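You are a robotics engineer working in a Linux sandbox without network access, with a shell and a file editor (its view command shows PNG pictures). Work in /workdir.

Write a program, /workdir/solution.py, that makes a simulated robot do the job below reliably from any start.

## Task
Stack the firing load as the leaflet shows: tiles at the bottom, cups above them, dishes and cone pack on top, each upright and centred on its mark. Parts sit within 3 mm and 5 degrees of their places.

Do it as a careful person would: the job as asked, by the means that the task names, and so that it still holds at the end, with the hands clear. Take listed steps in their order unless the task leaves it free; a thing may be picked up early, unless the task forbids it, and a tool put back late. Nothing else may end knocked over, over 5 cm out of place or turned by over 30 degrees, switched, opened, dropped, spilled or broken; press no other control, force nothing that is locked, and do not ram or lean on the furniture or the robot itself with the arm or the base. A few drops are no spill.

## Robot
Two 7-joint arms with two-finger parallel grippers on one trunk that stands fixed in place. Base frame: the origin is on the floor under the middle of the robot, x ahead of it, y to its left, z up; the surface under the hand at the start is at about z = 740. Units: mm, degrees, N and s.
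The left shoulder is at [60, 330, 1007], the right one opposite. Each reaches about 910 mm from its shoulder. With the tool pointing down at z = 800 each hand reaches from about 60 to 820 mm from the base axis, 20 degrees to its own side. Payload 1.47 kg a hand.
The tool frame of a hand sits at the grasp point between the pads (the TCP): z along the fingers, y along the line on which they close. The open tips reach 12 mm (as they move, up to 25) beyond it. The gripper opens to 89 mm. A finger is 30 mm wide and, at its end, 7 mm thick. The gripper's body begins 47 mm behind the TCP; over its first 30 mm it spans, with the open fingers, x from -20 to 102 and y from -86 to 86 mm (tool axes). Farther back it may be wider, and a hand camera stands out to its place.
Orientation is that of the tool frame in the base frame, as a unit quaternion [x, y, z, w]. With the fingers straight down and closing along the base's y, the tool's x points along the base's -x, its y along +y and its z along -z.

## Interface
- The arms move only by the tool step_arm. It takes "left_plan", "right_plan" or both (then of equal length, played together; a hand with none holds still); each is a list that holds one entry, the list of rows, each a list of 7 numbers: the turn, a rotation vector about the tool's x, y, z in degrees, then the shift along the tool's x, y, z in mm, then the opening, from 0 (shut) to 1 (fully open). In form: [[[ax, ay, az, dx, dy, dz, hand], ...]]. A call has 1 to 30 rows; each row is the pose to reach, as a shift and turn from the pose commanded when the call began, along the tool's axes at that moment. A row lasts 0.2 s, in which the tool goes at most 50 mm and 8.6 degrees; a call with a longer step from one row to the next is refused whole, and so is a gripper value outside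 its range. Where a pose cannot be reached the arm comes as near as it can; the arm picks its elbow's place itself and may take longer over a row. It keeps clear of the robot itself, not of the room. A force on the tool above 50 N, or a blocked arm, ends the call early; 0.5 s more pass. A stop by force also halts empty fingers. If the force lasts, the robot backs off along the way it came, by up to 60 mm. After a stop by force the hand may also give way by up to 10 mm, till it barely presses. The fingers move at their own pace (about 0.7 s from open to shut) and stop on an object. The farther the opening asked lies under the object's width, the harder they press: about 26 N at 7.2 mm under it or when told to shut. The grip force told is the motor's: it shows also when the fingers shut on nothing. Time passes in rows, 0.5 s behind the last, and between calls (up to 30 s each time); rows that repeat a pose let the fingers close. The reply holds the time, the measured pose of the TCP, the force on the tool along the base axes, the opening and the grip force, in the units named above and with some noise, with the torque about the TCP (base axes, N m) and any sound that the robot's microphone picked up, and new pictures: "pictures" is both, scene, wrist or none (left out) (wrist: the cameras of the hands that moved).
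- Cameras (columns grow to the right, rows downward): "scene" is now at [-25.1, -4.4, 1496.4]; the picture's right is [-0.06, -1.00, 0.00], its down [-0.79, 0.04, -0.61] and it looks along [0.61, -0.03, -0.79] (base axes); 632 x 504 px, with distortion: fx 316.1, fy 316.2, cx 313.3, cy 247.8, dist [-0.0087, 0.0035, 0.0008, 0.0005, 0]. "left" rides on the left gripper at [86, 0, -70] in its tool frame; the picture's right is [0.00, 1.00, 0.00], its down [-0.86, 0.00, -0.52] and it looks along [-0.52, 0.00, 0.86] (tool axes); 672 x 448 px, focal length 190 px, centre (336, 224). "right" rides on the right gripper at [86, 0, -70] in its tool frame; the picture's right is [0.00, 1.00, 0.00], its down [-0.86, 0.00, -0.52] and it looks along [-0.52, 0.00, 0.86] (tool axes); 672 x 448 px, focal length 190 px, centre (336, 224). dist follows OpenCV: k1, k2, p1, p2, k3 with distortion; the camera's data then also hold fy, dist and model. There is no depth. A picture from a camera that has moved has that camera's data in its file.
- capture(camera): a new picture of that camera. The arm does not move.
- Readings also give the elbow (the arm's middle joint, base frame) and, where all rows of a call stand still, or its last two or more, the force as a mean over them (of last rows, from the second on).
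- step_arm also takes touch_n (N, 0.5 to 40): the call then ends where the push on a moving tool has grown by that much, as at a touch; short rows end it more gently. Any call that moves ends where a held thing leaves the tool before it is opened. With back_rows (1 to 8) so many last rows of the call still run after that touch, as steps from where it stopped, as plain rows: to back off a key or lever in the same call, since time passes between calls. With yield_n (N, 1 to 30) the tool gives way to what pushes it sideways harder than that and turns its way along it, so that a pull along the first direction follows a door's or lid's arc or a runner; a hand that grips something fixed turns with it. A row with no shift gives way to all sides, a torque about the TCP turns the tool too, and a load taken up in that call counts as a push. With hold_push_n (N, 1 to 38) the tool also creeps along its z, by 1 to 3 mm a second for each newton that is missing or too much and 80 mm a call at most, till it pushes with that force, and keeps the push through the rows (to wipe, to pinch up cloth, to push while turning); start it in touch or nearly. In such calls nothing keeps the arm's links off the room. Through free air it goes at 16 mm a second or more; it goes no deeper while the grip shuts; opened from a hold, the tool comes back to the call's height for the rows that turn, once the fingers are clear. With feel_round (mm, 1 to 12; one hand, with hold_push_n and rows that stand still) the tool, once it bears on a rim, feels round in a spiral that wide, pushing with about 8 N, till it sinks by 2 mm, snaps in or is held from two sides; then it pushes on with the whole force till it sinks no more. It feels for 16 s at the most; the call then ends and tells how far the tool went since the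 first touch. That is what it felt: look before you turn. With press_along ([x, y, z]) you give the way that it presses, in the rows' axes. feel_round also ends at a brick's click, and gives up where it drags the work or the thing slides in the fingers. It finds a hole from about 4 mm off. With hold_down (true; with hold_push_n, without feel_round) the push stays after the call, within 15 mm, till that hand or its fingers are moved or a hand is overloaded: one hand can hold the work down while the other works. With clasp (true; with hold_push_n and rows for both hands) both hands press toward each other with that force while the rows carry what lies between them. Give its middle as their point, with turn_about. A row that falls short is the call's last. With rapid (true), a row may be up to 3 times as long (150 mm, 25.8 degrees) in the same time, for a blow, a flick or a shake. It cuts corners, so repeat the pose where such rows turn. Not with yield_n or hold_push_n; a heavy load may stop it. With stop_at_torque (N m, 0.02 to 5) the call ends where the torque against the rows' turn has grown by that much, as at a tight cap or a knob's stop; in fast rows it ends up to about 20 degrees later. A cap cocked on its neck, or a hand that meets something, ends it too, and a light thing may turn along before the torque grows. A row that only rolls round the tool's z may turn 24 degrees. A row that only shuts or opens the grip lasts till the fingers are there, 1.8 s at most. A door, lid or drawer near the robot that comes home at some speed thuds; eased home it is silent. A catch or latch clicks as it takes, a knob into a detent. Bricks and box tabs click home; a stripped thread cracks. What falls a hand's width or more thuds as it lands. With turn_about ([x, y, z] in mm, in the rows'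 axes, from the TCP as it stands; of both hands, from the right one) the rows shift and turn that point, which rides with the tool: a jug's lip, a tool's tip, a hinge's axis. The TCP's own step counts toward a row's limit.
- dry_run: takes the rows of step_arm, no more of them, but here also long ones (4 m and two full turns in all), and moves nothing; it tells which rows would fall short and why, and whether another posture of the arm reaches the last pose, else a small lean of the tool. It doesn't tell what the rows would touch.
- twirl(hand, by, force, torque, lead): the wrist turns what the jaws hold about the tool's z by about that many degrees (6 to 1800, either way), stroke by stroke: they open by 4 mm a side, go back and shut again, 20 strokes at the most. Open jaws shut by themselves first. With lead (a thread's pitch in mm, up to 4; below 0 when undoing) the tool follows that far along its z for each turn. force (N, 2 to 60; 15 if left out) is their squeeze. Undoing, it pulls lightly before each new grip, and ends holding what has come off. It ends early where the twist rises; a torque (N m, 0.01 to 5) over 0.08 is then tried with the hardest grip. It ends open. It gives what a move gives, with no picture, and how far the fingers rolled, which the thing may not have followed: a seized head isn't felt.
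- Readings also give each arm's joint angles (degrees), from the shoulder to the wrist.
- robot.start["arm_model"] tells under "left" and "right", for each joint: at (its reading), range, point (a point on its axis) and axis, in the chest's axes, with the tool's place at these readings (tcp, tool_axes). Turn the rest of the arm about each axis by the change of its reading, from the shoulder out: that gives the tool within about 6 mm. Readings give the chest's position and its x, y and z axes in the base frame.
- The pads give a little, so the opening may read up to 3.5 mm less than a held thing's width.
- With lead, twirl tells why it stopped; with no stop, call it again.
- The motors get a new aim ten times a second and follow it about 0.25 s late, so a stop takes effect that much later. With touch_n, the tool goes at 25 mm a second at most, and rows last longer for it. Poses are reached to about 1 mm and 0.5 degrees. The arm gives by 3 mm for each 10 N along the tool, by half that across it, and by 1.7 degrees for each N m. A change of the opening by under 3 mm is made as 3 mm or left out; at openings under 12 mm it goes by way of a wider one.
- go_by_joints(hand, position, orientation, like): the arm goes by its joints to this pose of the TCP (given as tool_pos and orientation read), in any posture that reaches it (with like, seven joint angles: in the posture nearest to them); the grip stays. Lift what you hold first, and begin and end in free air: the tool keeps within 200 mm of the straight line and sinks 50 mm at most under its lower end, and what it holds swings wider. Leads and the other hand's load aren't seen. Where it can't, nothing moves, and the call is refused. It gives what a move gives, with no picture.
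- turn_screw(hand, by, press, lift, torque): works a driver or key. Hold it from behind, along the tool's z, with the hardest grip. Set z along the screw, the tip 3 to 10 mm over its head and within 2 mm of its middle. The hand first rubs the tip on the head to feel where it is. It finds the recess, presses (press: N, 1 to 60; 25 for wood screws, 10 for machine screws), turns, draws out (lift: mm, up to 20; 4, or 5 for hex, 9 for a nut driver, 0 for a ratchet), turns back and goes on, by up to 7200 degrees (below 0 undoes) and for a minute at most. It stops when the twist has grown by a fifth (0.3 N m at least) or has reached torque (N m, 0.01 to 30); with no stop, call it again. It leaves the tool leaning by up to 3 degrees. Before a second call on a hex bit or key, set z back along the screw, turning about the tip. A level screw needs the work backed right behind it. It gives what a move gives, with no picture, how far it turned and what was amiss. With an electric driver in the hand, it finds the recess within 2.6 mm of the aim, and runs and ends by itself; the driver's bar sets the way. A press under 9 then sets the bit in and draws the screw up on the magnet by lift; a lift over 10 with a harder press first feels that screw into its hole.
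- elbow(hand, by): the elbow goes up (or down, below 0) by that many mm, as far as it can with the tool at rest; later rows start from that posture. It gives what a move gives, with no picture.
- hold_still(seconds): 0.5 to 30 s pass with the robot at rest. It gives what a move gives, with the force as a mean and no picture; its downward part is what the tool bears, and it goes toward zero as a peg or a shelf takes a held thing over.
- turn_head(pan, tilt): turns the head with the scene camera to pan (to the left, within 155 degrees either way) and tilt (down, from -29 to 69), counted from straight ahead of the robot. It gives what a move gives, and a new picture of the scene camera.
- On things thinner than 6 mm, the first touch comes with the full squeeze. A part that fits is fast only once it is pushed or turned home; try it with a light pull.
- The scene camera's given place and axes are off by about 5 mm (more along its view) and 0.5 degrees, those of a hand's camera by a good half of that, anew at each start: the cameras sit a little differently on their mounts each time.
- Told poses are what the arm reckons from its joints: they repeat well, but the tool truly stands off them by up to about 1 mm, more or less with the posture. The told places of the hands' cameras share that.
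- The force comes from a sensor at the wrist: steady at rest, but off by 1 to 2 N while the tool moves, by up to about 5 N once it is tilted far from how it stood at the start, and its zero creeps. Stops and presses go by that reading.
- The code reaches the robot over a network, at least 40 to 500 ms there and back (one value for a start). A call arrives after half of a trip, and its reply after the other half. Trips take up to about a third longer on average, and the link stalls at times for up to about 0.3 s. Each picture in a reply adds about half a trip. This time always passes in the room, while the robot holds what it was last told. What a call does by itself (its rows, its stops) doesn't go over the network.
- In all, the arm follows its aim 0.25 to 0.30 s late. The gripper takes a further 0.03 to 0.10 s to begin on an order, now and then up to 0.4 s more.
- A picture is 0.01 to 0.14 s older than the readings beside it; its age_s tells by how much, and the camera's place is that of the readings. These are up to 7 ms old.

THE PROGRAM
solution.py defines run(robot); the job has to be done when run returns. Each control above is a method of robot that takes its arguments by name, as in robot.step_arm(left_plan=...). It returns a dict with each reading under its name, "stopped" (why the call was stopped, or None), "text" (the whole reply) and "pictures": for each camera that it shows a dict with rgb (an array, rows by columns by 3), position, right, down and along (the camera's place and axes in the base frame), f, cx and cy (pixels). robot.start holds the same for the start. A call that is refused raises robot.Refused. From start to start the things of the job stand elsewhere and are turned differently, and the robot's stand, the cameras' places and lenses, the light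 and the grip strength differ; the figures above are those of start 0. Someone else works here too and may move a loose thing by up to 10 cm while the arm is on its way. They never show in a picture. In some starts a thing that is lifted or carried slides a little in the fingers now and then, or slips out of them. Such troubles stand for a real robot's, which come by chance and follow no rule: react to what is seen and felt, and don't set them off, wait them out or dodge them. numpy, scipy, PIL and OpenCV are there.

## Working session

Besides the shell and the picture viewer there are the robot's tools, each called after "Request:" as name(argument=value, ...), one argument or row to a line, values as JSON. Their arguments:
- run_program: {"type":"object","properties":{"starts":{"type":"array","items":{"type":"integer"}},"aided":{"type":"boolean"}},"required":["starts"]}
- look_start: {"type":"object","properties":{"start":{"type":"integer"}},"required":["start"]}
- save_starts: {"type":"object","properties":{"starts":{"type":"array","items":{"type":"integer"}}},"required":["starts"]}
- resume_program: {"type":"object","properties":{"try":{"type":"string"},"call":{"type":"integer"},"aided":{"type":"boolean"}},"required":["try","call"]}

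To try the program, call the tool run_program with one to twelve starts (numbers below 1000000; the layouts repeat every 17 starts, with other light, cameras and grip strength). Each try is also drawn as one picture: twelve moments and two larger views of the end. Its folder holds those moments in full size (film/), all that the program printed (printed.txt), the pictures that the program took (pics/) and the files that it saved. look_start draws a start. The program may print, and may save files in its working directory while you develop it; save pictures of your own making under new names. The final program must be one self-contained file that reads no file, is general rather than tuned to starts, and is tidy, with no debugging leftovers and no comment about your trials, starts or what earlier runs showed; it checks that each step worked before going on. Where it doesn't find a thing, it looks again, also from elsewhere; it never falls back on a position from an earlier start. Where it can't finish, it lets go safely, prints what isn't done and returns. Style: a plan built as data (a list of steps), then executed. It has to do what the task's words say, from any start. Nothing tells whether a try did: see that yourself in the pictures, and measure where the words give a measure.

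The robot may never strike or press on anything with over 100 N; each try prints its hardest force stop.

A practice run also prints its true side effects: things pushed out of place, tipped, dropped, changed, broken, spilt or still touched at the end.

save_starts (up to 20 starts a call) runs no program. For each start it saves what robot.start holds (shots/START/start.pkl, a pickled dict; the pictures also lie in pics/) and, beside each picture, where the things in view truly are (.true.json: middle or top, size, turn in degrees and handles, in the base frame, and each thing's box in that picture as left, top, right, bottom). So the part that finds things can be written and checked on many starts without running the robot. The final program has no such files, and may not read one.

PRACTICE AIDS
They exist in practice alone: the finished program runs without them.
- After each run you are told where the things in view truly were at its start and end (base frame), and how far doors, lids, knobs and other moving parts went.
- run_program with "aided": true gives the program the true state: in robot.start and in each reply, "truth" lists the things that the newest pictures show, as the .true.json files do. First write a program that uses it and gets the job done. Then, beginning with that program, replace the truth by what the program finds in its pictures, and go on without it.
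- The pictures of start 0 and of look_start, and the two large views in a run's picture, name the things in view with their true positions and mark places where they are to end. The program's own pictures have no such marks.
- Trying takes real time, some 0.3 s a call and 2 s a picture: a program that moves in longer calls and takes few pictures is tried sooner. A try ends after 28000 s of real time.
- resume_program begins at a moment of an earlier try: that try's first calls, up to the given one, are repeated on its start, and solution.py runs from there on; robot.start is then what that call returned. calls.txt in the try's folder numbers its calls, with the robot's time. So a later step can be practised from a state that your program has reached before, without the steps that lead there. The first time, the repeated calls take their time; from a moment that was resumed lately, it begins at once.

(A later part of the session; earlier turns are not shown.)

View /workdir/dev/a.png

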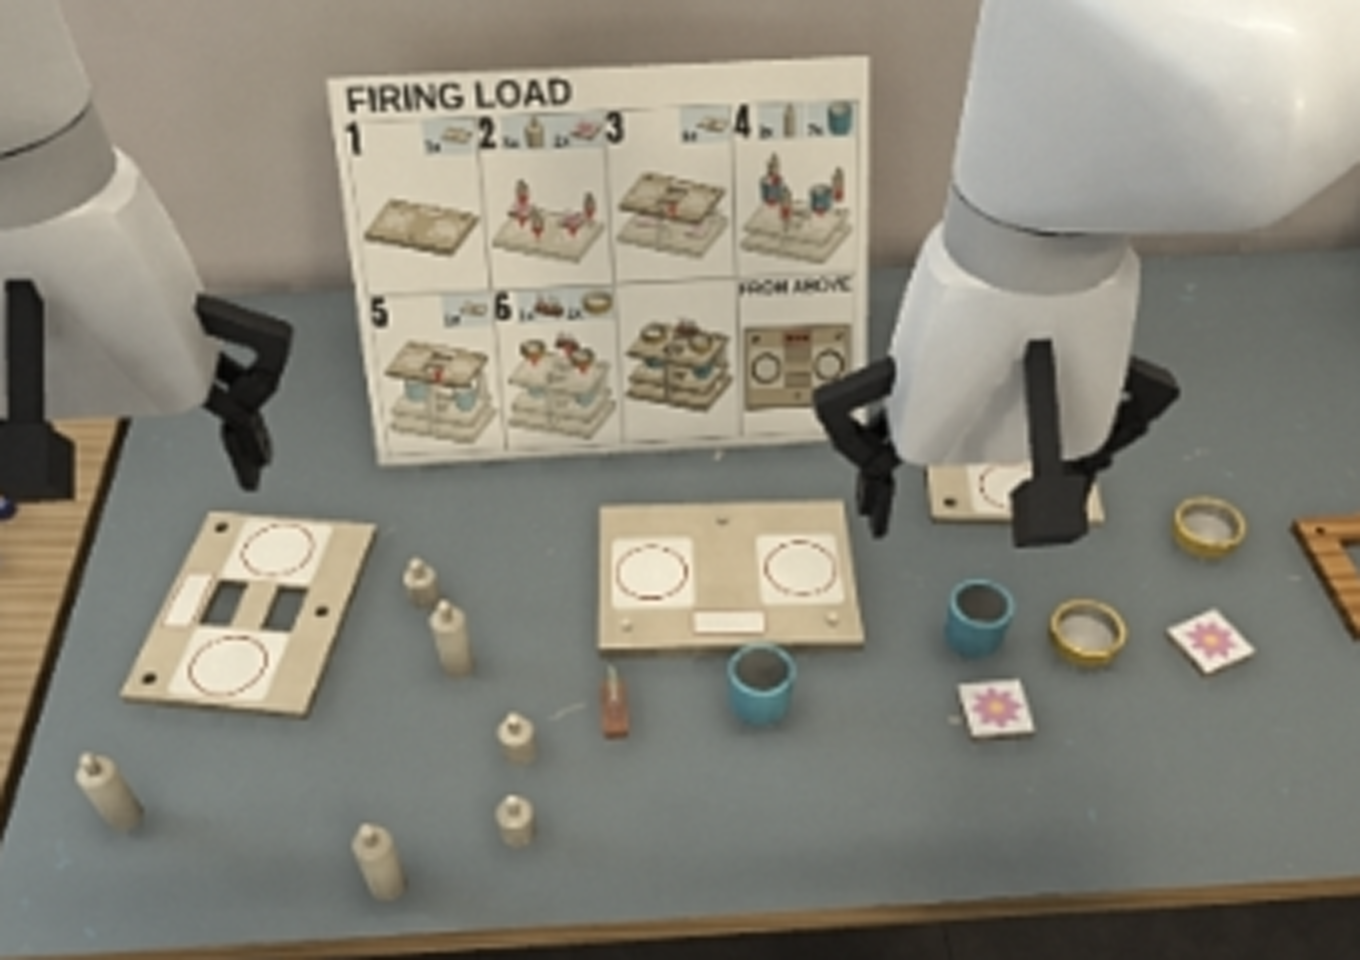

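```bash
cd /workdir; cat > dev/base.py <<'E'
import numpy as np, cv2, pickle
from scipy.spatial.transform import Rotation as Rot

def rz(a): return Rot.from_euler('z',a,degrees=True).as_matrix()
DOWN=np.diag([-1.,1.,-1.])
def tool_rot(yaw,lean=0.):
    # lean>0: fingers point away from the camera side (toward -x of tool)
    return rz(yaw)@DOWN@Rot.from_euler('y',-lean,degrees=True).as_matrix()

class Bot:
    def __init__(s,robot):
        s.r=robot; s.last=robot.start; s.grip={'left':1.,'right':1.}; s.log=[]
    def pose(s,h):
        return np.array(s.last[h+'_tool_pos'],float),Rot.from_quat(s.last[h+'_orientation']).as_matrix()
    def rows(s,h,p,R,g,step=40.,turn=7.):
        p0,R0=s.pose(h)
        d=R0.T@(np.array(p,float)-p0); w=Rot.from_matrix(R0.T@R).as_rotvec(degrees=True)
        n=int(max(1,np.ceil(np.linalg.norm(d)/step),np.ceil(np.linalg.norm(w)/turn)))
        return [[*(w*(i+1)/n),*(d*(i+1)/n),g] for i in range(n)]
    def move(s,h,p,R=None,g=None,pics=None,step=40.,turn=7.,hold=0,**kw):
        if R is None: R=s.pose(h)[1]
        if g is not None: s.grip[h]=g
        while True:
            rows=s.rows(h,p,R,s.grip[h],step,turn)
            rows+= [rows[-1]]*hold
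            done=len(rows)<=30
            a={h+'_plan':[[list(map(float,r)) for r in rows[:30]]]}
            if done and pics: a['pictures']=pics
            s.last=s.r.step_arm(**a,**kw)
            if done or s.last['stopped']: break
        return s.last
    def shot(s,cam,tag=''):
        r=s.r.capture(camera=cam)
        s.log.append((tag,cam,{k:v for k,v in r.items()}))
        return r['pictures'][cam]
    def save(s,name='log.pkl'):
        pickle.dump(s.log,open(name,'wb'))
E
cat > dev/ex1.py <<'E'
def run(robot):
    b=Bot(robot)
    def go(h,p,yaw,lean,tag,g=None):
        r=b.move(h,p,tool_rot(yaw,lean),g=g)
        print('==',tag,r['text'])
        b.shot(h,tag)
    b.move('right',[430,-400,1030],tool_rot(0))
    go('left',[640,0,1000],0,20,'leaf0')
    go('left',[740,40,950],0,35,'leaf1')
    go('left',[640,-60,900],0,0,'bottom')
    go('left',[640,-74,830],0,-10,'bottom2')
    go('left',[540,17,830],0,0,'cone')
    go('left',[500,87,830],0,0,'prop')
    go('left',[640,293,860],0,0,'slot')
    go('left',[631,293,800],0,0,'slot2',g=0.5)
    go('left',[631,293,900],0,0,'slot3',g=0.)
    go('right',[560,-300,830],0,0,'cups')
    go('right',[500,-259,820],0,0,'tile')
    print(robot.dry_run(right_plan=[[[0,0,0,-300,0,0,1]]]))
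    b.save()
E
cat dev/base.py dev/ex1.py > solution.py
python3 - <<'E'
import pickle,numpy as np
d=pickle.load(open('/workdir/shots/0/start.pkl','rb'))
c=d['pictures']['scene']
def bp(u,v,z):
    r=c['along']+c['right']*(u-c['cx'])/c['f']+c['down']*(v-c['cy'])/c['f']
    return c['position']+r*(z-c['position'][2])/r[2]
print(bp(235,196,740),bp(355,190,740),bp(222,99,950),bp(357,94,950))
E
```

```text
[802.76953609 220.52847868 740.        ] [ 809.62142324 -199.24652055  740.        ] [1063.13352336  248.65317071  950.        ] [1071.488226   -220.51477238  950.        ]
```

Request:
run_program(
  starts=[0],
  aided=true,
)

```text
start 0: the program ran to its end; ended at 25 s after 24 calls; force stops 0; side effects: none; picture: runs/003_start0/film.png
truly, at the start (base frame, mm): bottom kiln shelf middle [638.0, -74.0, 750.0], turned 88.0 degrees; unfired pink tile middle [497.0, -259.0, 744.0], turned 92.0 degrees; unfired pink tile middle [548.0, -435.0, 744.0], turned -68.0 degrees; short kiln prop middle [639.0, 164.0, 761.0], turned 167.0 degrees; short kiln prop middle [487.0, 87.0, 761.0], turned -170.0 degrees; short kiln prop middle [421.0, 86.0, 761.0], turned -56.0 degrees; slotted kiln shelf middle [631.0, 293.0, 745.0], turned -11.0 degrees; unfired teal cup middle [516.0, -89.0, 762.0], turned -83.0 degrees; unfired teal cup middle [566.0, -257.0, 762.0], turned 107.0 degrees; tall kiln prop middle [386.0, 172.0, 776.0], turned -58.0 degrees; tall kiln prop middle [452.0, 358.0, 776.0], turned 141.0 degrees; tall kiln prop middle [568.0, 134.0, 776.0], turned -58.0 degrees; slotted kiln shelf middle [778.0, -327.0, 745.0], turned -5.0 degrees; unfired yellow dish middle [557.0, -341.0, 750.0], turned -26.0 degrees; unfired yellow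 dish middle [660.0, -467.0, 750.0], turned -46.0 degrees; cone pack middle [516.0, 17.0, 758.0], turned 1.0 degrees
truly, at the end (base frame, mm): bottom kiln shelf middle [638.0, -74.0, 750.0], turned 88.0 degrees; unfired pink tile middle [497.0, -259.0, 744.0], turned 92.0 degrees; unfired pink tile middle [548.0, -435.0, 744.0], turned -68.0 degrees; short kiln prop middle [639.0, 164.0, 761.0], turned 167.0 degrees; short kiln prop middle [487.0, 87.0, 761.0], turned -170.0 degrees; short kiln prop middle [421.0, 86.0, 761.0], turned -56.0 degrees; slotted kiln shelf middle [631.0, 293.0, 745.0], turned -11.0 degrees; unfired teal cup middle [516.0, -89.0, 762.0], turned -83.0 degrees; unfired teal cup middle [566.0, -257.0, 762.0], turned 107.0 degrees; tall kiln prop middle [386.0, 172.0, 776.0], turned -58.0 degrees; tall kiln prop middle [452.0, 358.0, 776.0], turned 141.0 degrees; tall kiln prop middle [568.0, 134.0, 776.0], turned -58.0 degrees; slotted kiln shelf middle [778.0, -327.0, 745.0], turned -5.0 degrees; unfired yellow dish middle [557.0, -341.0, 750.0], turned -26.0 degrees; unfired yellow dish middle [660.0, -467.0, 750.0], turned -46.0 degrees; cone pack middle [516.0, 17.0, 758.0], turned 1.0 degrees
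ees; no clear posture reaches the last pose from here; it does with the tool turned by [21.0, -21.0, 0.0] degrees about the base axes)', 'truth': [{'name': 'bottom kiln shelf', 'centre': [638.0, -74.0, 750.0], 'size': [200.0, 150.0, 20.0], 'yaw': 88.0, 'tilt': 0, 'foot_top_z': [740.0, 760.0]}, {'name': 'unfired pink tile', 'centre': [497.0, -259.0, 744.0], 'size': [46.0, 46.0, 9.0], 'yaw': 92.0, 'tilt': 0, 'foot_top_z': [740.0, 749.0]}, {'name': 'unfired pink tile', 'centre': [548.0, -435.0, 744.0], 'size': [46.0, 46.0, 9.0], 'yaw': -68.0, 'tilt': 0, 'foot_top_z': [740.0, 749.0]}, {'name': 'short kiln prop', 'centre': [639.0, 164.0, 761.0], 'size': [24.0, 24.0, 42.0], 'yaw': 167.0, 'tilt': 0, 'foot_top_z': [740.0, 782.0]}, {'name': 'short kiln prop', 'centre': [487.0, 87.0, 761.0], 'size': [24.0, 24.0, 42.0], 'yaw': -170.0, 'tilt': 0, 'foot_top_z': [740.0, 782.0]}, {'name': 'short kiln prop', 'centre': [421.0, 86.0, 761.0], 'size': [24.0, 24.0, 42.0], 'yaw': -56.0, 'tilt': 0, 'foot_top_z': [740.0, 782.0]}, {'name': 'slotted kiln shelf', 'centre': [631.0, 293.0, 745.0], 'size': [190.0, 140.0, 10.0], 'yaw': -11.0, 'tilt': 0, 'foot_top_z': [740.0, 750.0]}, {'name': 'unfired teal cup', 'centre': [516.0, -89.0, 762.0], 'size': [46.0, 46.0, 44.0], 'yaw': -83.0, 'tilt': 0, 'foot_top_z': [740.0, 784.0]}, {'name': 'unfired teal cup', 'centre': [566.0, -257.0, 762.0], 'size': [46.0, 46.0, 44.0], 'yaw': 107.0, 'tilt': 0, 'foot_top_z': [740.0, 784.0]}, {'name': 'tall kiln prop', 'centre': [386.0, 172.0, 776.0], 'size': [24.0, 24.0, 72.0], 'yaw': -58.0, 'tilt': 0, 'foot_top_z': [740.0, 812.0]}, {'name': 'tall kiln prop', 'centre': [452.0, 358.0, 776.0], 'size': [24.0, 24.0, 72.0], 'yaw': 141.0, 'tilt': 0, 'foot_top_z': [740.0, 812.0]}, {'name': 'tall kiln prop', 'centre': [568.0, 134.0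, 776.0], 'size': [24.0, 24.0, 72.0], 'yaw': -58.0, 'tilt': 0, 'foot_top_z': [740.0, 812.0]}, {'name': 'slotted kiln shelf', 'centre': [778.0, -327.0, 745.0], 'size': [190.0, 140.0, 10.0], 'yaw': -5.0, 'tilt': 0, 'foot_top_z': [740.0, 750.0]}, {'name': 'unfired yellow dish', 'centre': [557.0, -341.0, 750.0], 'size': [54.0, 54.0, 20.0], 'yaw': -26.0, 'tilt': 0, 'foot_top_z': [740.0, 760.0]}, {'name': 'unfired yellow dish', 'centre': [660.0, -467.0, 750.0], 'size': [54.0, 54.0, 20.0], 'yaw': -46.0, 'tilt': 0, 'foot_top_z': [740.0, 760.0]}, {'name': 'cone pack', 'centre': [516.0, 17.0, 758.0], 'size': [48.0, 18.0, 36.0], 'yaw': 1.0, 'tilt': 0, 'foot_top_z': [740.0, 776.0]}], 'pictures': {}}
```

```bash
cd /workdir; ls runs/003_start0 runs/003_start0/pics; cut -c1-400 runs/003_start0/printed.txt | head -60; cat runs/003_start0/calls.txt | cut -c1-200| head; tail -1 runs/003_start0/printed.txt | cut -c1-900
```

```text
runs/003_start0:
calls.txt
film
film.png
log.pkl
pics
printed.txt
solution.py

runs/003_start0/pics:
000_left.json
000_left.png
000_right.json
000_right.png
000_scene.json
000_scene.png
003_left.json
003_left.png
006_left.json
006_left.png
008_left.json
008_left.png
010_left.json
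010_left.png
013_left.json
013_left.png
015_left.json
015_left.png
017_left.json
017_left.png
020_left.json
020_left.png
022_left.json
022_left.png
024_right.json
024_right.png
027_right.json
027_right.png
== leaf0 time: 4.3
left_tool_pos: [640.4, -0.6, 1000.1]
left_orientation: [-0.001, 0.985, 0.001, 0.173]
left_wrist_force: [0.2, -0.1, 0.3]
left_wrist_torque: [0.0, 0.01, -0.02]
left_gripper_width: 88.7
left_grasp_force: 0.0
left_joint angles: [63.2, 31.3, -40.7, 82.9, 12.1, 55.2, -155.3]
left_elbow: [175.0, 179.2, 1237.0]
right_tool_pos: [429.8, -399.7, 1029.9]
right_orientation: [0.0, 1.0, 0.0, 0.001]
right_wrist_force: [0.2, -0.1, 0.3]
right_wrist_torque: [0.02, 0.04, 0.0]
right_gripper_width: 88.7
right_grasp_force: 0.0
right_joint angles: [64.6, -44.1, -55.2, 124.0, -35.0, 85.8, -158.5]
right_elbow: [21.0, -513.2, 1238.2]
left joints allow a turn about the tool's z of: [20.0, -350.0]
chest position: [-0.2, 0.0, 1007.0]
chest axes: [[1.0, -0.0001, 0.0], [0.0001, 1.0, 0.0], [0.0, 0.0, 1.0]]
head pan, tilt: [-3.2, 52.2]
== leaf1 time: 5.9
left_tool_pos: [739.8, 39.5, 950.4]
left_orientation: [0.002, 0.954, -0.003, 0.3]
left_wrist_force: [-0.6, -0.3, 0.6]
left_wrist_torque: [-0.02, -0.02, -0.01]
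left_gripper_width: 88.7
left_grasp_force: 0.0
left_joint angles: [55.3, 41.3, -39.2, 84.7, 15.9, 29.9, -161.0]
left_elbow: [215.0, 165.0, 1200.0]
right_tool_pos: [429.7, -399.8, 1030.0]
right_orientation: [0.0, 1.0, 0.0, 0.001]
right_wrist_force: [0.1, -0.3, 0.3]
right_wrist_torque: [0.04, 0.01, 0.01]
right_gripper_width: 88.7
right_grasp_force: 0.0
right_joint angles: [64.5, -44.1, -55.2, 124.0, -35.0, 85.8, -158.5]
right_elbow: [19.9, -513.1, 1237.9]
left joints allow a turn about the tool's z of: [40.0, -360.0]
chest position: [-0.2, -0.1, 1007.0]
chest axes: [[1.0, 0.0, 0.0], [0.0, 1.0, 0.0001], [0.0, -0.0001, 1.0]]
head pan, tilt: [-3.2, 52.2]
== bottom time: 7.9
left_tool_pos: [640.3, -59.3, 900.1]
left_orientation: [-0.002, 1.0, 0.004, 0.002]
left_wrist_force: [0.2, -0.4, 0.2]
left_wrist_torque: [0.06, 0.03, 0.0]
left_gripper_width: 88.7
left_grasp_force: 0.2
left_joint angles: [43.8, 58.1, -25.2, 42.8, 20.9, 82.3, -152.8]
left_elbow: [272.9, 156.2, 1121.2]
right_tool_pos: [429.7, -399.7, 1029.9]
right_orientation: [0.0, 1.0, 0.0, 0.001]
right_wrist_force: [0.1, -0.4, 0.1]
right_wrist_torque: [0.07, 0.01, 0.0]
right_gripper_width: 88.7
right_grasp_force: 0.1
right_joint angles: [64.5, -44.1, -55.2, 124.1, -35.0, 85.8, -158.5]
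right_elbow: [19.9, -513.1, 1237.9]
left joints allow a turn about the tool's z of: [20.0, -330.0]
1 1.9 s step_arm
2 4.3 s step_arm
3 4.5 s capture
4 5.9 s step_arm
5 6.0 s capture
6 7.9 s step_arm
7 8.0 s capture
8 9.2 s step_arm
9 9.4 s capture
10 11.3 s step_arm
{'stopped': None, 'text': 'right hand would fall short: row 1 (row 1: joint 1 at its end (1 is at the shoulder); short by 22.0 mm and 0.0 degrees; no clear posture reaches the last pose from here; it does with the tool turned by [21.0, -21.0, 0.0] degrees about the base axes)', 'right hand would fall short': 'row 1 (row 1: joint 1 at its end (1 is at the shoulder); short by 22.0 mm and 0.0 degrees; no clear posture reaches the last pose from here; it does with the tool turned by [21.0, -21.0, 0.0] degrees about the base axes)', 'truth': [{'name': 'bottom kiln shelf', 'centre': [638.0, -74.0, 750.0], 'size': [200.0, 150.0, 20.0], 'yaw': 88.0, 'tilt': 0, 'foot_top_z': [740.0, 760.0]}, {'name': 'unfired pink tile', 'centre': [497.0, -259.0, 744.0], 'size': [46.0, 46.0, 9.0], 'yaw': 92.0, 'tilt': 0, 'foot_top_z': [740.0, 749.0]}, {'name': 'unfired pink tile', 'centre': [548.0, -435.0, 744.0]
```

View /workdir/runs/003_start0/film.png

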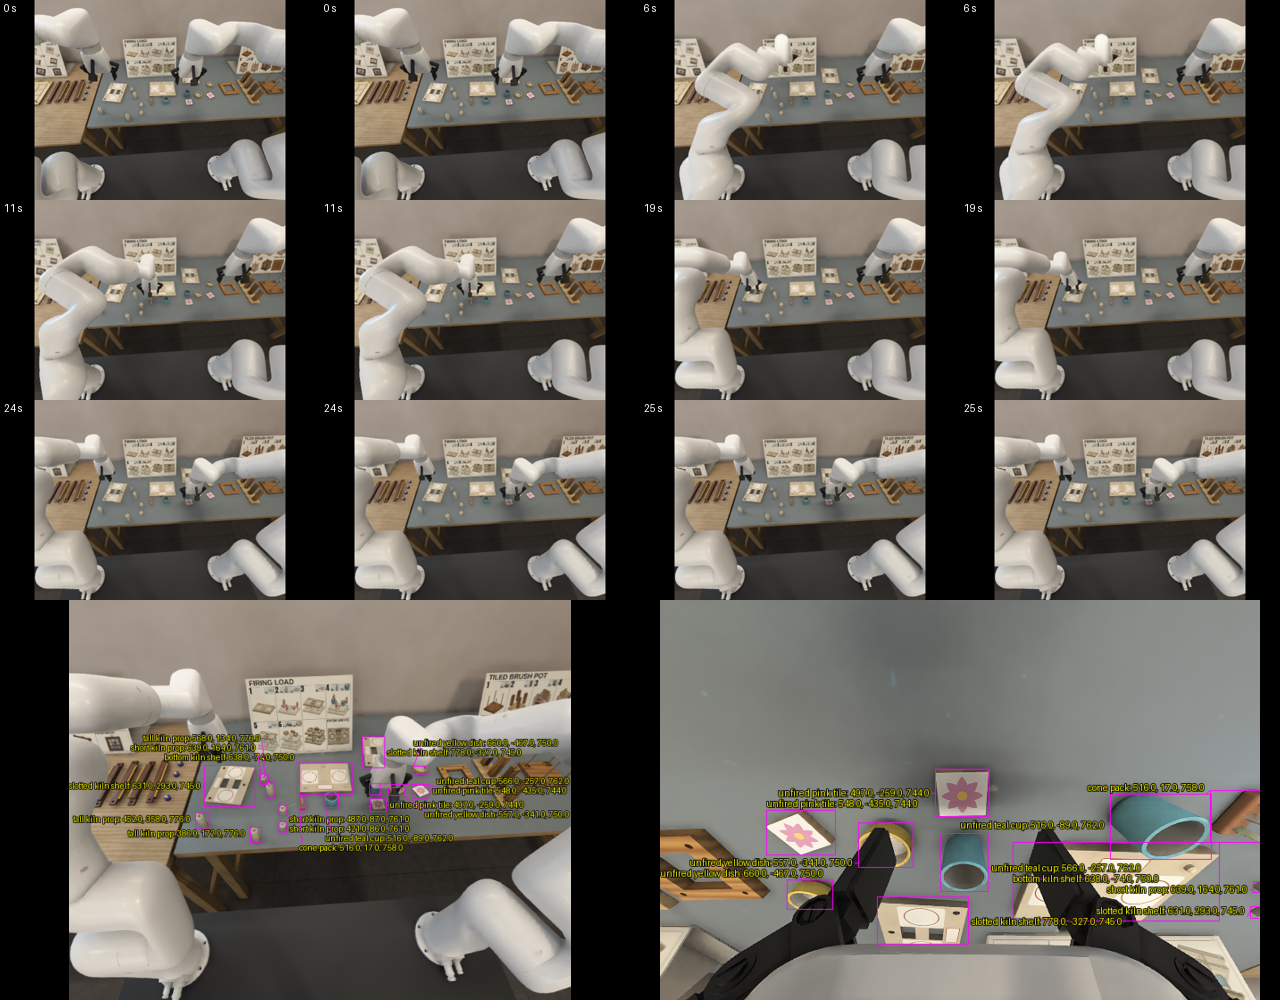

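```bash
cd /workdir; cat > dev/mont.py <<'E'
import sys,cv2,numpy as np
def mont(ims,out,cols=2,scale=1.,rot=False):
    ims=[cv2.imread(i) if isinstance(i,str) else i for i in ims]
    if rot: ims=[i[::-1,::-1] for i in ims]
    ims=[cv2.resize(i,None,fx=scale,fy=scale,interpolation=cv2.INTER_CUBIC if scale>1 else cv2.INTER_AREA) for i in ims]
    h=max(i.shape[0] for i in ims); w=max(i.shape[1] for i in ims)
    rows=(len(ims)+cols-1)//cols
    o=np.zeros((rows*h,cols*w,3),np.uint8)
    for k,i in enumerate(ims):
        o[k//cols*h:k//cols*h+i.shape[0],k%cols*w:k%cols*w+i.shape[1]]=i
    cv2.imwrite(out,o)
if __name__=='__main__':
    mont(sys.argv[4:],sys.argv[1],int(sys.argv[2]),float(sys.argv[3]))
E
python3 -c "
import sys; sys.path.insert(0,'dev')
from mont import *
P='runs/003_start0/pics/'
im=cv2.imread(P+'006_left.png')[::-1,::-1]
mont([im],'dev/a.png',1,2.2)
mont([P+x+'.png' for x in ['008_left','010_left','013_left','015_left']],'dev/b.png',2,1.2,True)
mont([P+x+'.png' for x in ['017_left','020_left','022_left','024_right']],'dev/c.png',2,1.2,True)
"
```

```text
(no output)
```

View /workdir/dev/a.png

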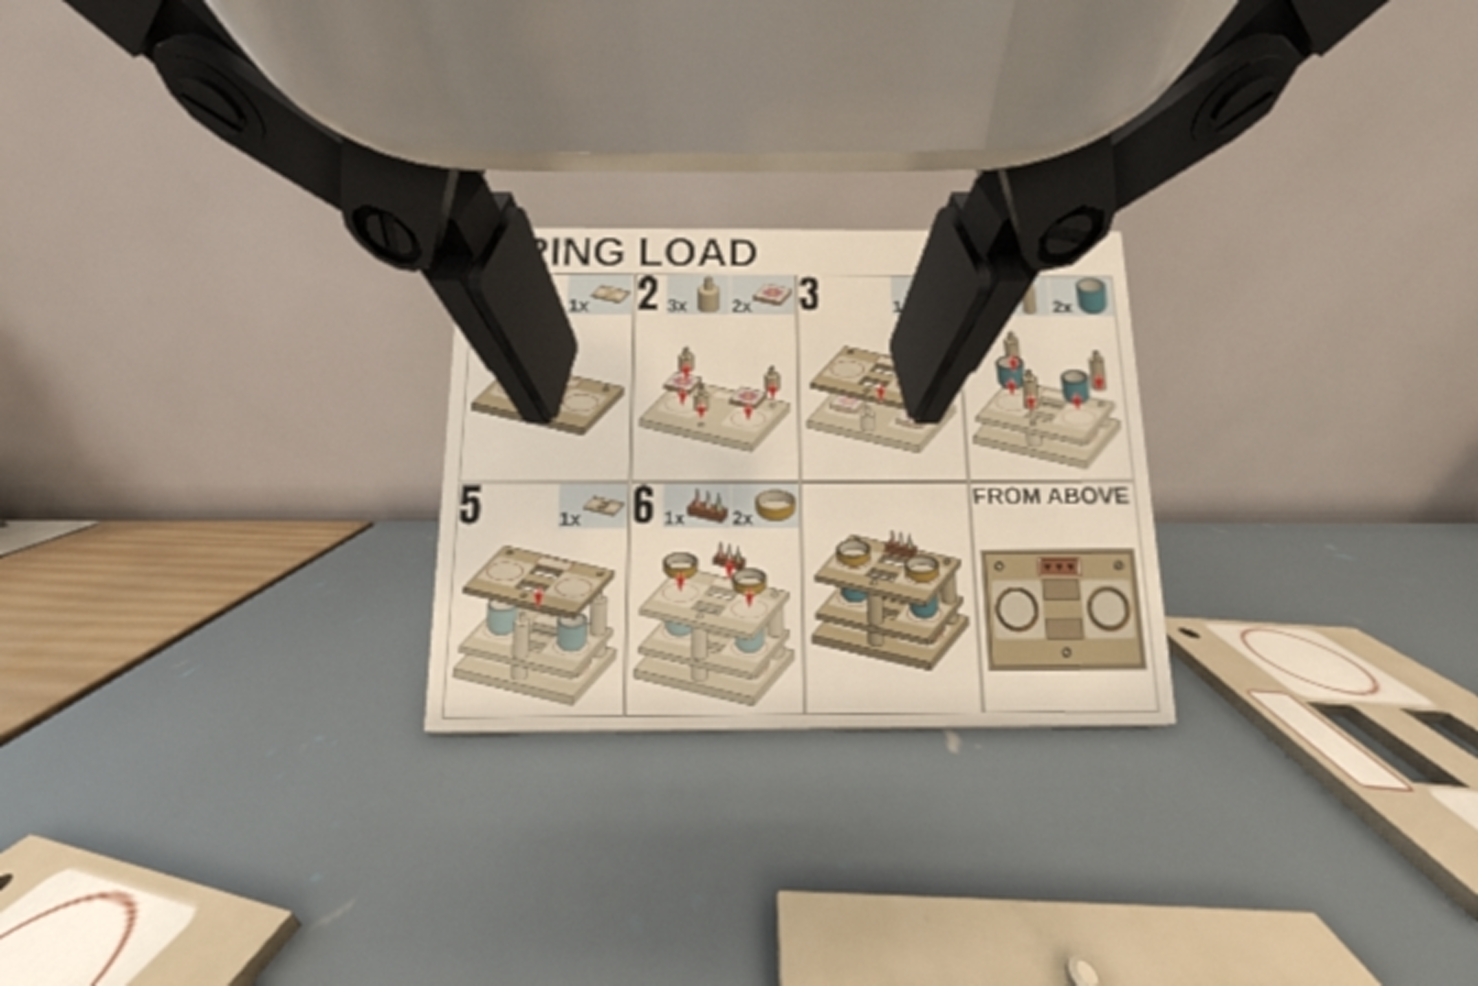

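View /workdir/dev/b.png

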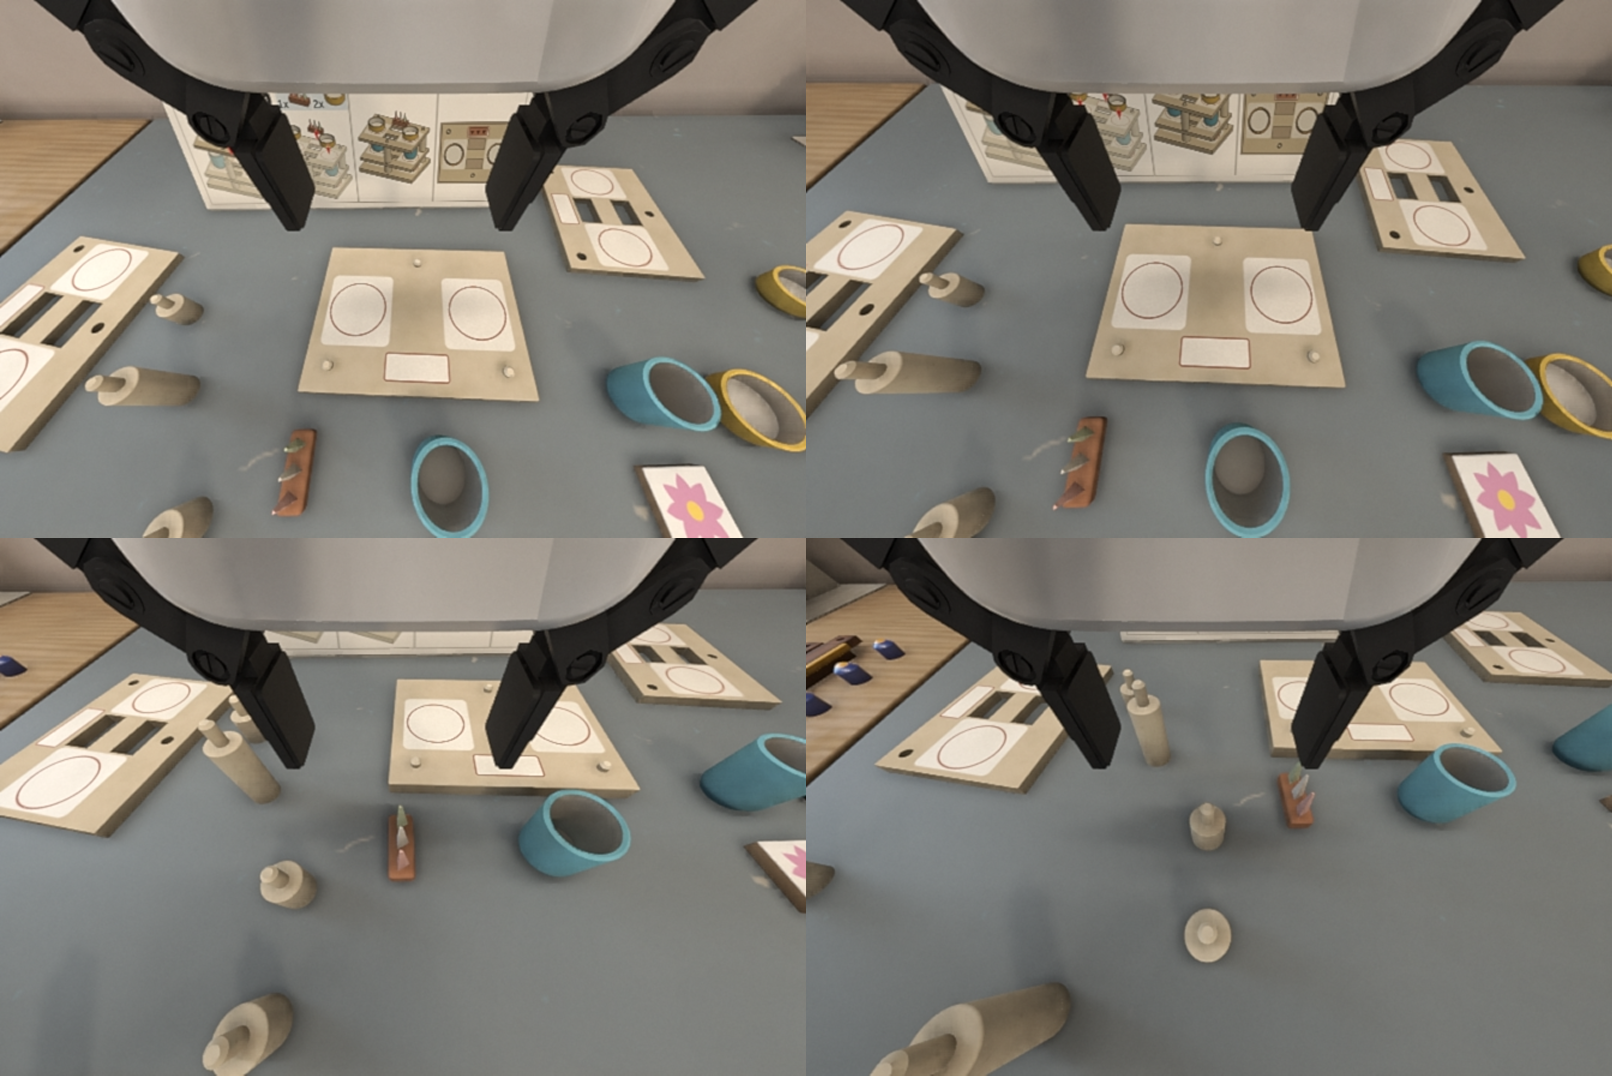

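View /workdir/dev/c.png

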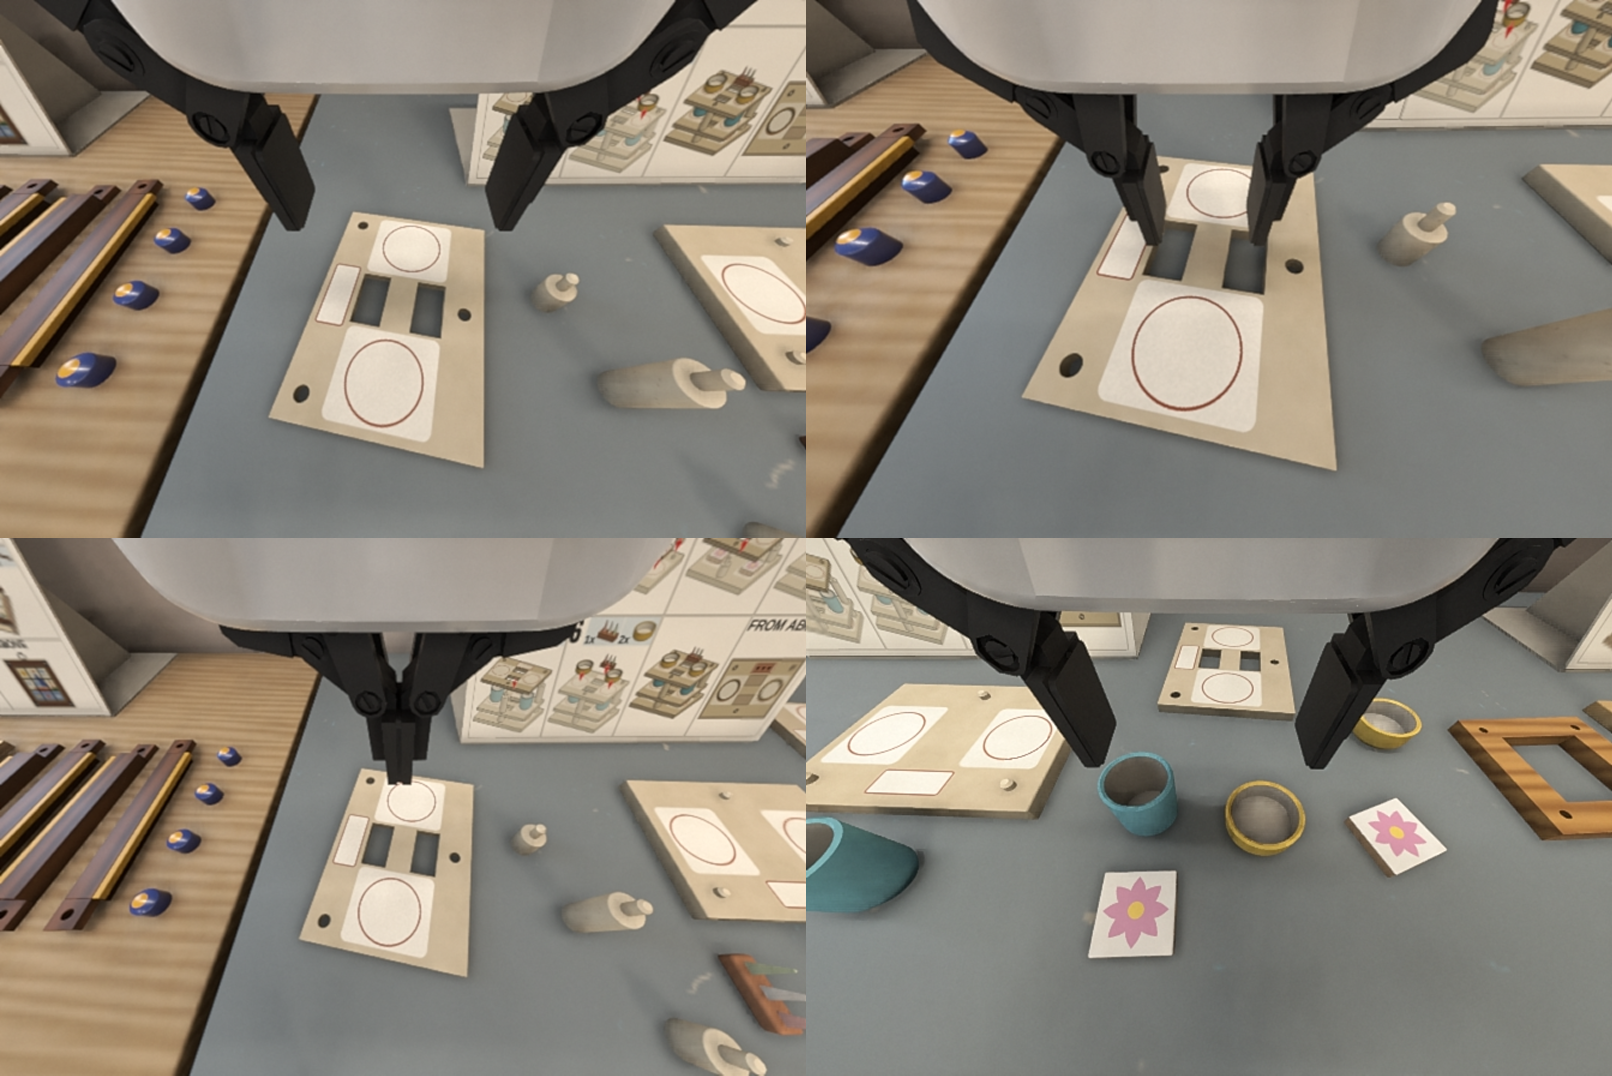

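```bash
cd /workdir; python3 -c "
import sys; sys.path.insert(0,'dev')
from mont import *
mont([cv2.imread(f'shots/{s}/pics/000_scene.png')[70:350,100:540] for s in range(1,17)],'dev/a.png',4,1.0)
"
```

```text
(no output)
```

View /workdir/dev/a.png

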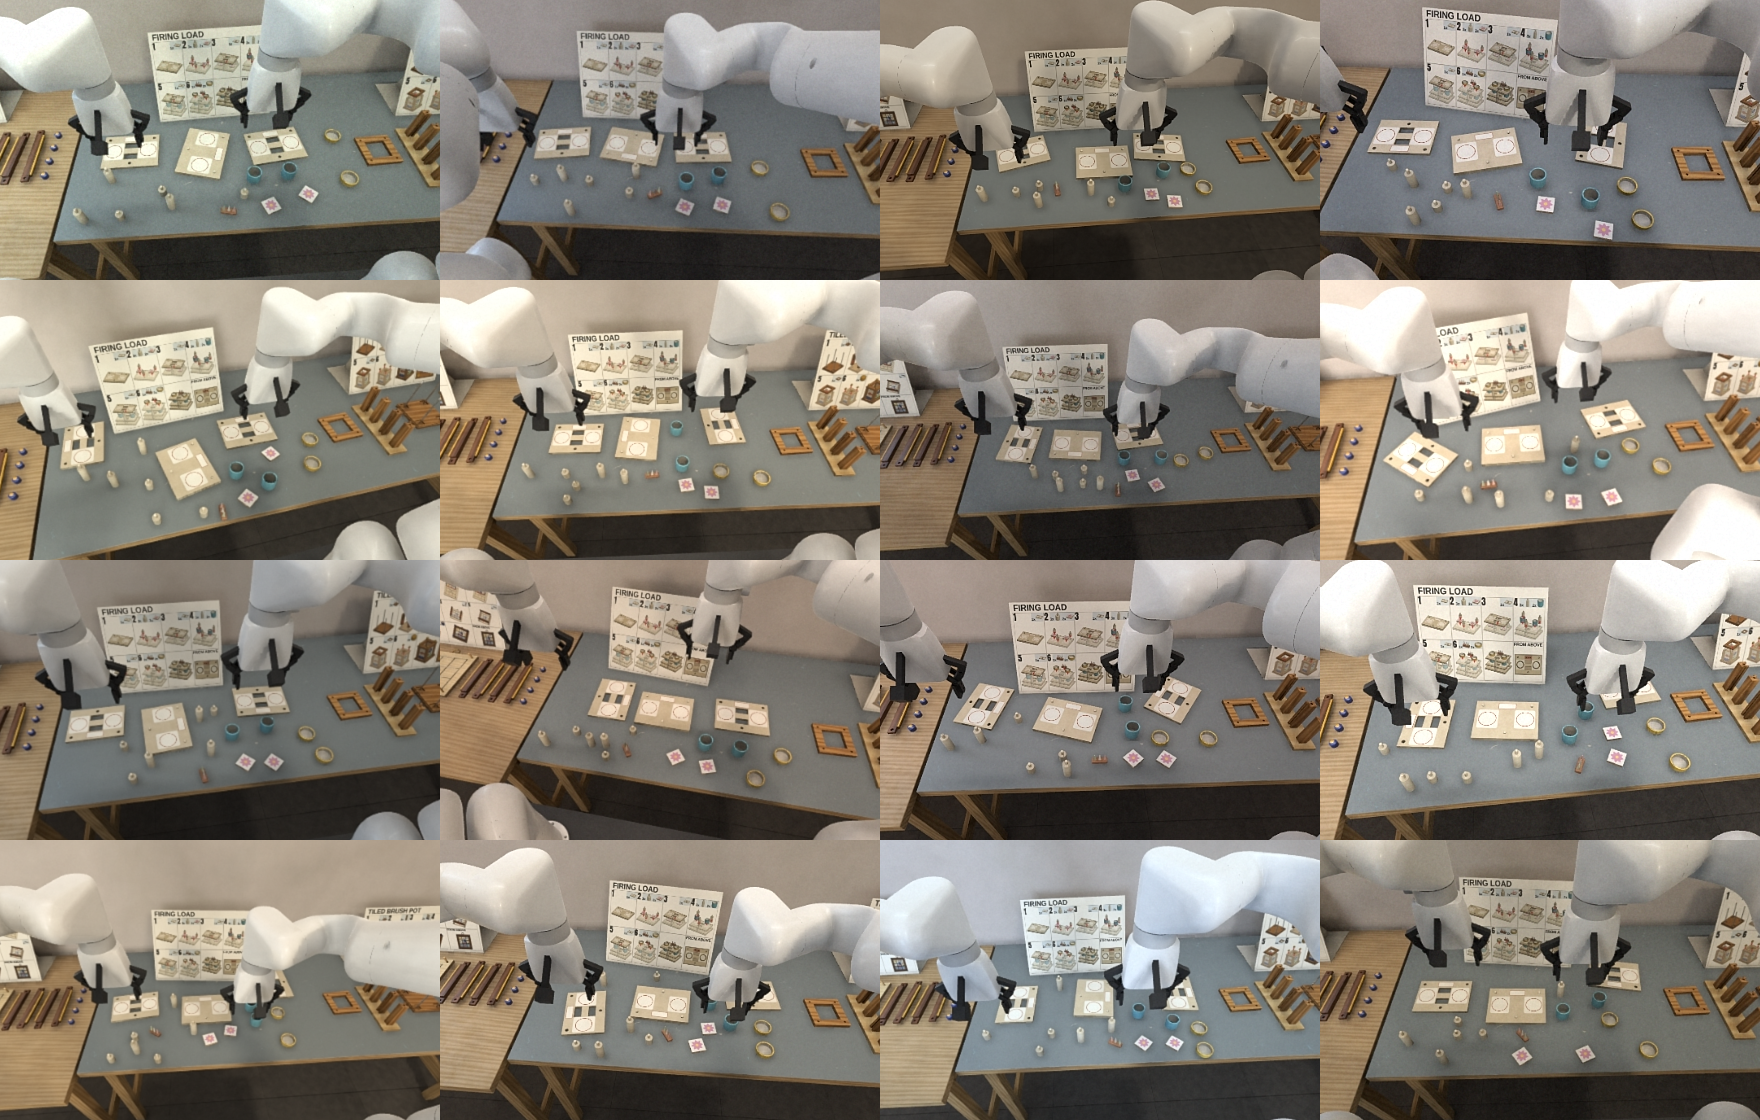

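```bash
cd /workdir; cat > dev/ex2.py <<'E'
def run(robot):
    b=Bot(robot)
    def st(h,tag):
        r=b.last
        print(tag,r['time'],r[h+'_tool_pos'],r[h+'_orientation'],'F',r[h+'_wrist_force'],'w',r[h+'_gripper_width'],r[h+'_grasp_force'],r[h+'_joint angles'],r['stopped'])
    def go(h,p,yaw,lean,tag=None,g=None):
        r=b.move(h,p,tool_rot(yaw,lean),g=g,hold=1)
        st(h,tag)
        if tag: b.shot(h,tag)
    # touches
    for g in [1,.8,.6,.5,.4,.3,.2,0]:
        go('right',[410,-120,775],0,0,g=g)
        go('right',[410,-120,772],0,0,'open%.1f'%g,g=g)
        b.move('right',[410,-120,747],step=1.,touch_n=3.)
        st('right','touch%.1f'%g)
        b.last=robot.hold_still(seconds=0.5)
        st('right','   still')
    print(b.last['text'])
    go('right',[410,-120,900],0,0,g=1)
    go('right',[638,-74,880],0,0,'b0')
    for yaw in [-45,-90,-135,-180,-225,-270]:
        go('right',[638,-74,850],yaw,0,'b%d'%yaw)
    go('right',[600,-74,900],-135,0)
    go('right',[600,-74,900],0,0)
    go('right',[780,-120,830],0,25,'leafA')
    go('right',[790,-40,820],0,25,'leafB')
    go('right',[800,40,870],15,30,'leafC')
    go('right',[600,-200,900],0,0)
    go('right',[430,-400,1000],0,0)
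    go('left',[631,293,870],0,0)
    for yaw in [0,60,120,180,240]:
        go('left',[631,293,840],yaw,0,'s%d'%yaw)
    go('left',[500,200,900],120,0)
    go('left',[421,86,850],0,0,g=.5)
    go('left',[421,86,800],0,0,'p_above')
    go('left',[421,86,768],0,0,'p_around')
    go('left',[421,86,768],0,0,'p_grip',g=0)
    go('left',[421,86,900],0,0,'p_lift')
    R=rz(-90)@tool_rot(0,70)
    b.move('left',[421,86,950],rz(-20)@tool_rot(0,0)); st('left','x')
    b.move('left',[450,0,1000],rz(-60)@tool_rot(0,80)); st('left','x')
    go('right',[480,-120,960],20,40,'under1')
    go('right',[470,-90,990],30,50,'under2')
    b.shot('scene','under')
    b.save()
E
cat dev/base.py dev/ex2.py > solution.py
```

```text
(no output)
```

Request:
run_program(
  starts=[0],
)

```text
start 0: the program ran to its end; ended at 138 s after 93 calls; force stops 0; side effects: load short2 is still touched; picture: runs/004_start0/film.png
truly, at the start (base frame, mm): bottom kiln shelf middle [638.0, -74.0, 750.0], turned 88.0 degrees; unfired pink tile middle [497.0, -259.0, 744.0], turned 92.0 degrees; unfired pink tile middle [548.0, -435.0, 744.0], turned -68.0 degrees; short kiln prop middle [639.0, 164.0, 761.0], turned 167.0 degrees; short kiln prop middle [487.0, 87.0, 761.0], turned -170.0 degrees; short kiln prop middle [421.0, 86.0, 761.0], turned -56.0 degrees; slotted kiln shelf middle [631.0, 293.0, 745.0], turned -11.0 degrees; unfired teal cup middle [516.0, -89.0, 762.0], turned -83.0 degrees; unfired teal cup middle [566.0, -257.0, 762.0], turned 107.0 degrees; tall kiln prop middle [386.0, 172.0, 776.0], turned -58.0 degrees; tall kiln prop middle [452.0, 358.0, 776.0], turned 141.0 degrees; tall kiln prop middle [568.0, 134.0, 776.0], turned -58.0 degrees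; slotted kiln shelf middle [778.0, -327.0, 745.0], turned -5.0 degrees; unfired yellow dish middle [557.0, -341.0, 750.0], turned -26.0 degrees; unfired yellow dish middle [660.0, -467.0, 750.0], turned -46.0 degrees; cone pack middle [516.0, 17.0, 758.0], turned 1.0 degrees
truly, at the end (base frame, mm): bottom kiln shelf middle [638.0, -74.0, 750.0], turned 88.0 degrees; unfired pink tile middle [497.0, -259.0, 744.0], turned 92.0 degrees; unfired pink tile middle [548.0, -435.0, 744.0], turned -68.0 degrees; short kiln prop middle [639.0, 164.0, 761.0], turned 167.0 degrees; short kiln prop middle [487.0, 87.0, 761.0], turned -170.0 degrees; short kiln prop middle [453.0, -6.0, 999.0], turned -143.0 degrees; slotted kiln shelf middle [631.0, 293.0, 745.0], turned -11.0 degrees; unfired teal cup middle [516.0, -89.0, 762.0], turned -83.0 degrees; unfired teal cup middle [566.0, -257.0, 762.0], turned 107.0 degrees; tall kiln prop middle [386.0, 172.0, 776.0], turned -58.0 degrees; tall kiln prop middle [452.0, 358.0, 776.0], turned 141.0 degrees; tall kiln prop middle [568.0, 134.0, 776.0], turned -58.0 degrees; slotted kiln shelf middle [778.0, -327.0, 745.0], turned -5.0 degrees; unfired yellow dish middle [557.0, -341.0, 750.0], turned -26.0 degrees; unfired yellow dish middle [660.0, -467.0, 750.0], turned -46.0 degrees; cone pack middle [516.0, 17.0, 758.0], turned 1.0 degrees
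 1.0, 0.002, 0.001] F [0.4, 0.3, 0.0] w 88.7 0.1 [26.3, 20.3, -14.4, 102.5, 6.0, 57.8, -170.5] None
None 96.6 [430.9, -399.5, 1000.3] [-0.001, 1.0, -0.002, -0.001] F [0.1, 0.1, 0.0] w 88.7 0.0 [36.1, -25.5, -40.0, 129.9, -17.3, 71.1, -175.3] None
None 99.3 [630.7, 293.0, 869.4] [0.0, 1.0, 0.0, -0.001] F [0.0, -0.1, 0.1] w 88.7 0.0 [1.1, 25.1, 3.0, 100.1, -1.5, 54.9, -175.3] None
s0 100.4 [631.2, 292.7, 840.6] [0.0, 1.0, 0.0, 0.0] F [0.4, 0.0, 0.2] w 88.7 0.0 [1.0, 27.5, 3.1, 101.6, -1.8, 51.0, -175.1] None
s60 103.4 [631.3, 293.1, 839.8] [-0.5, 0.866, -0.001, 0.0] F [0.4, 0.1, 0.1] w 88.7 0.0 [8.8, 27.6, -5.9, 101.7, 3.7, 50.8, -118.7] None
s120 106.4 [631.4, 293.6, 840.1] [0.866, -0.5, 0.0, -0.001] F [0.4, 0.1, 0.0] w 88.7 0.0 [19.0, 28.6, -17.6, 101.5, 10.5, 51.4, -63.2] None
s180 109.4 [630.4, 293.0, 839.5] [1.0, -0.001, 0.0, 0.0] F [0.3, 0.0, 0.2] w 88.7 0.1 [26.9, 30.1, -26.9, 101.5, 16.6, 52.3, -7.2] None
s240 112.4 [631.2, 292.5, 841.0] [0.866, 0.501, 0.001, 0.002] F [0.2, 0.3, 0.0] w 88.7 0.0 [36.2, 33.3, -38.3, 100.9, 25.0, 54.3, 47.7] None
None 117.2 [500.5, 200.1, 899.4] [0.866, -0.501, -0.003, 0.0] F [0.6, 0.1, -0.1] w 88.7 0.1 [40.3, 3.2, -24.1, 125.2, 1.5, 52.3, -44.8] None
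None 121.7 [421.0, 85.6, 850.3] [0.0, 1.0, -0.001, 0.0] F [0.3, 0.0, 0.2] w 44.5 0.0 [43.9, 3.6, -9.8, 133.8, 1.0, 42.6, -146.7] None
p_above 123.0 [421.4, 86.8, 799.7] [-0.001, 1.0, -0.001, 0.0] F [0.3, 0.1, 0.2] w 44.5 0.0 [47.9, 10.3, -13.8, 135.8, 4.6, 34.2, -149.3] None
p_around 124.4 [420.9, 85.9, 768.6] [-0.001, 1.0, 0.003, 0.001] F [0.3, 0.0, 0.3] w 44.5 0.1 [47.3, 15.2, -12.6, 136.0, 6.1, 29.3, -150.1] None
p_grip 125.9 [420.8, 86.2, 768.5] [-0.001, 1.0, -0.002, 0.001] F [0.3, 0.3, 0.5] w 23.9 26.3 [46.9, 15.0, -12.3, 136.4, 6.8, 28.9, -150.8] None
p_lift 127.9 [421.2, 85.9, 899.5] [0.004, 1.0, 0.001, -0.001] F [0.2, 0.0, -0.2] w 23.9 25.5 [46.7, -1.5, -12.6, 130.3, -0.4, 51.2, -146.0] None
x 129.5 [421.2, 85.6, 949.8] [0.172, 0.985, -0.001, 0.002] F [0.4, 0.3, -0.4] w 23.9 25.6 [46.9, -5.5, -12.5, 125.9, -1.3, 59.2, -164.7] None
x 132.8 [450.2, 0.0, 1000.5] [0.383, 0.664, -0.321, 0.557] F [-0.5, 0.8, -0.1] w 23.9 26.1 [172.3, -15.9, -150.9, 150.8, -41.8, -63.4, -175.7] None
under1 135.3 [480.3, -120.3, 960.5] [-0.16, 0.927, 0.059, 0.334] F [0.2, 0.3, 0.0] w 88.7 0.1 [32.9, -16.5, -10.9, 151.7, -39.9, 6.3, -140.1] None
under2 137.1 [468.9, -90.2, 990.3] [-0.236, 0.874, 0.11, 0.41] F [0.0, -0.1, 0.2] w 88.7 0.0 [22.0, -17.4, -2.7, 154.4, -49.6, -10.1, -138.5] None
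```

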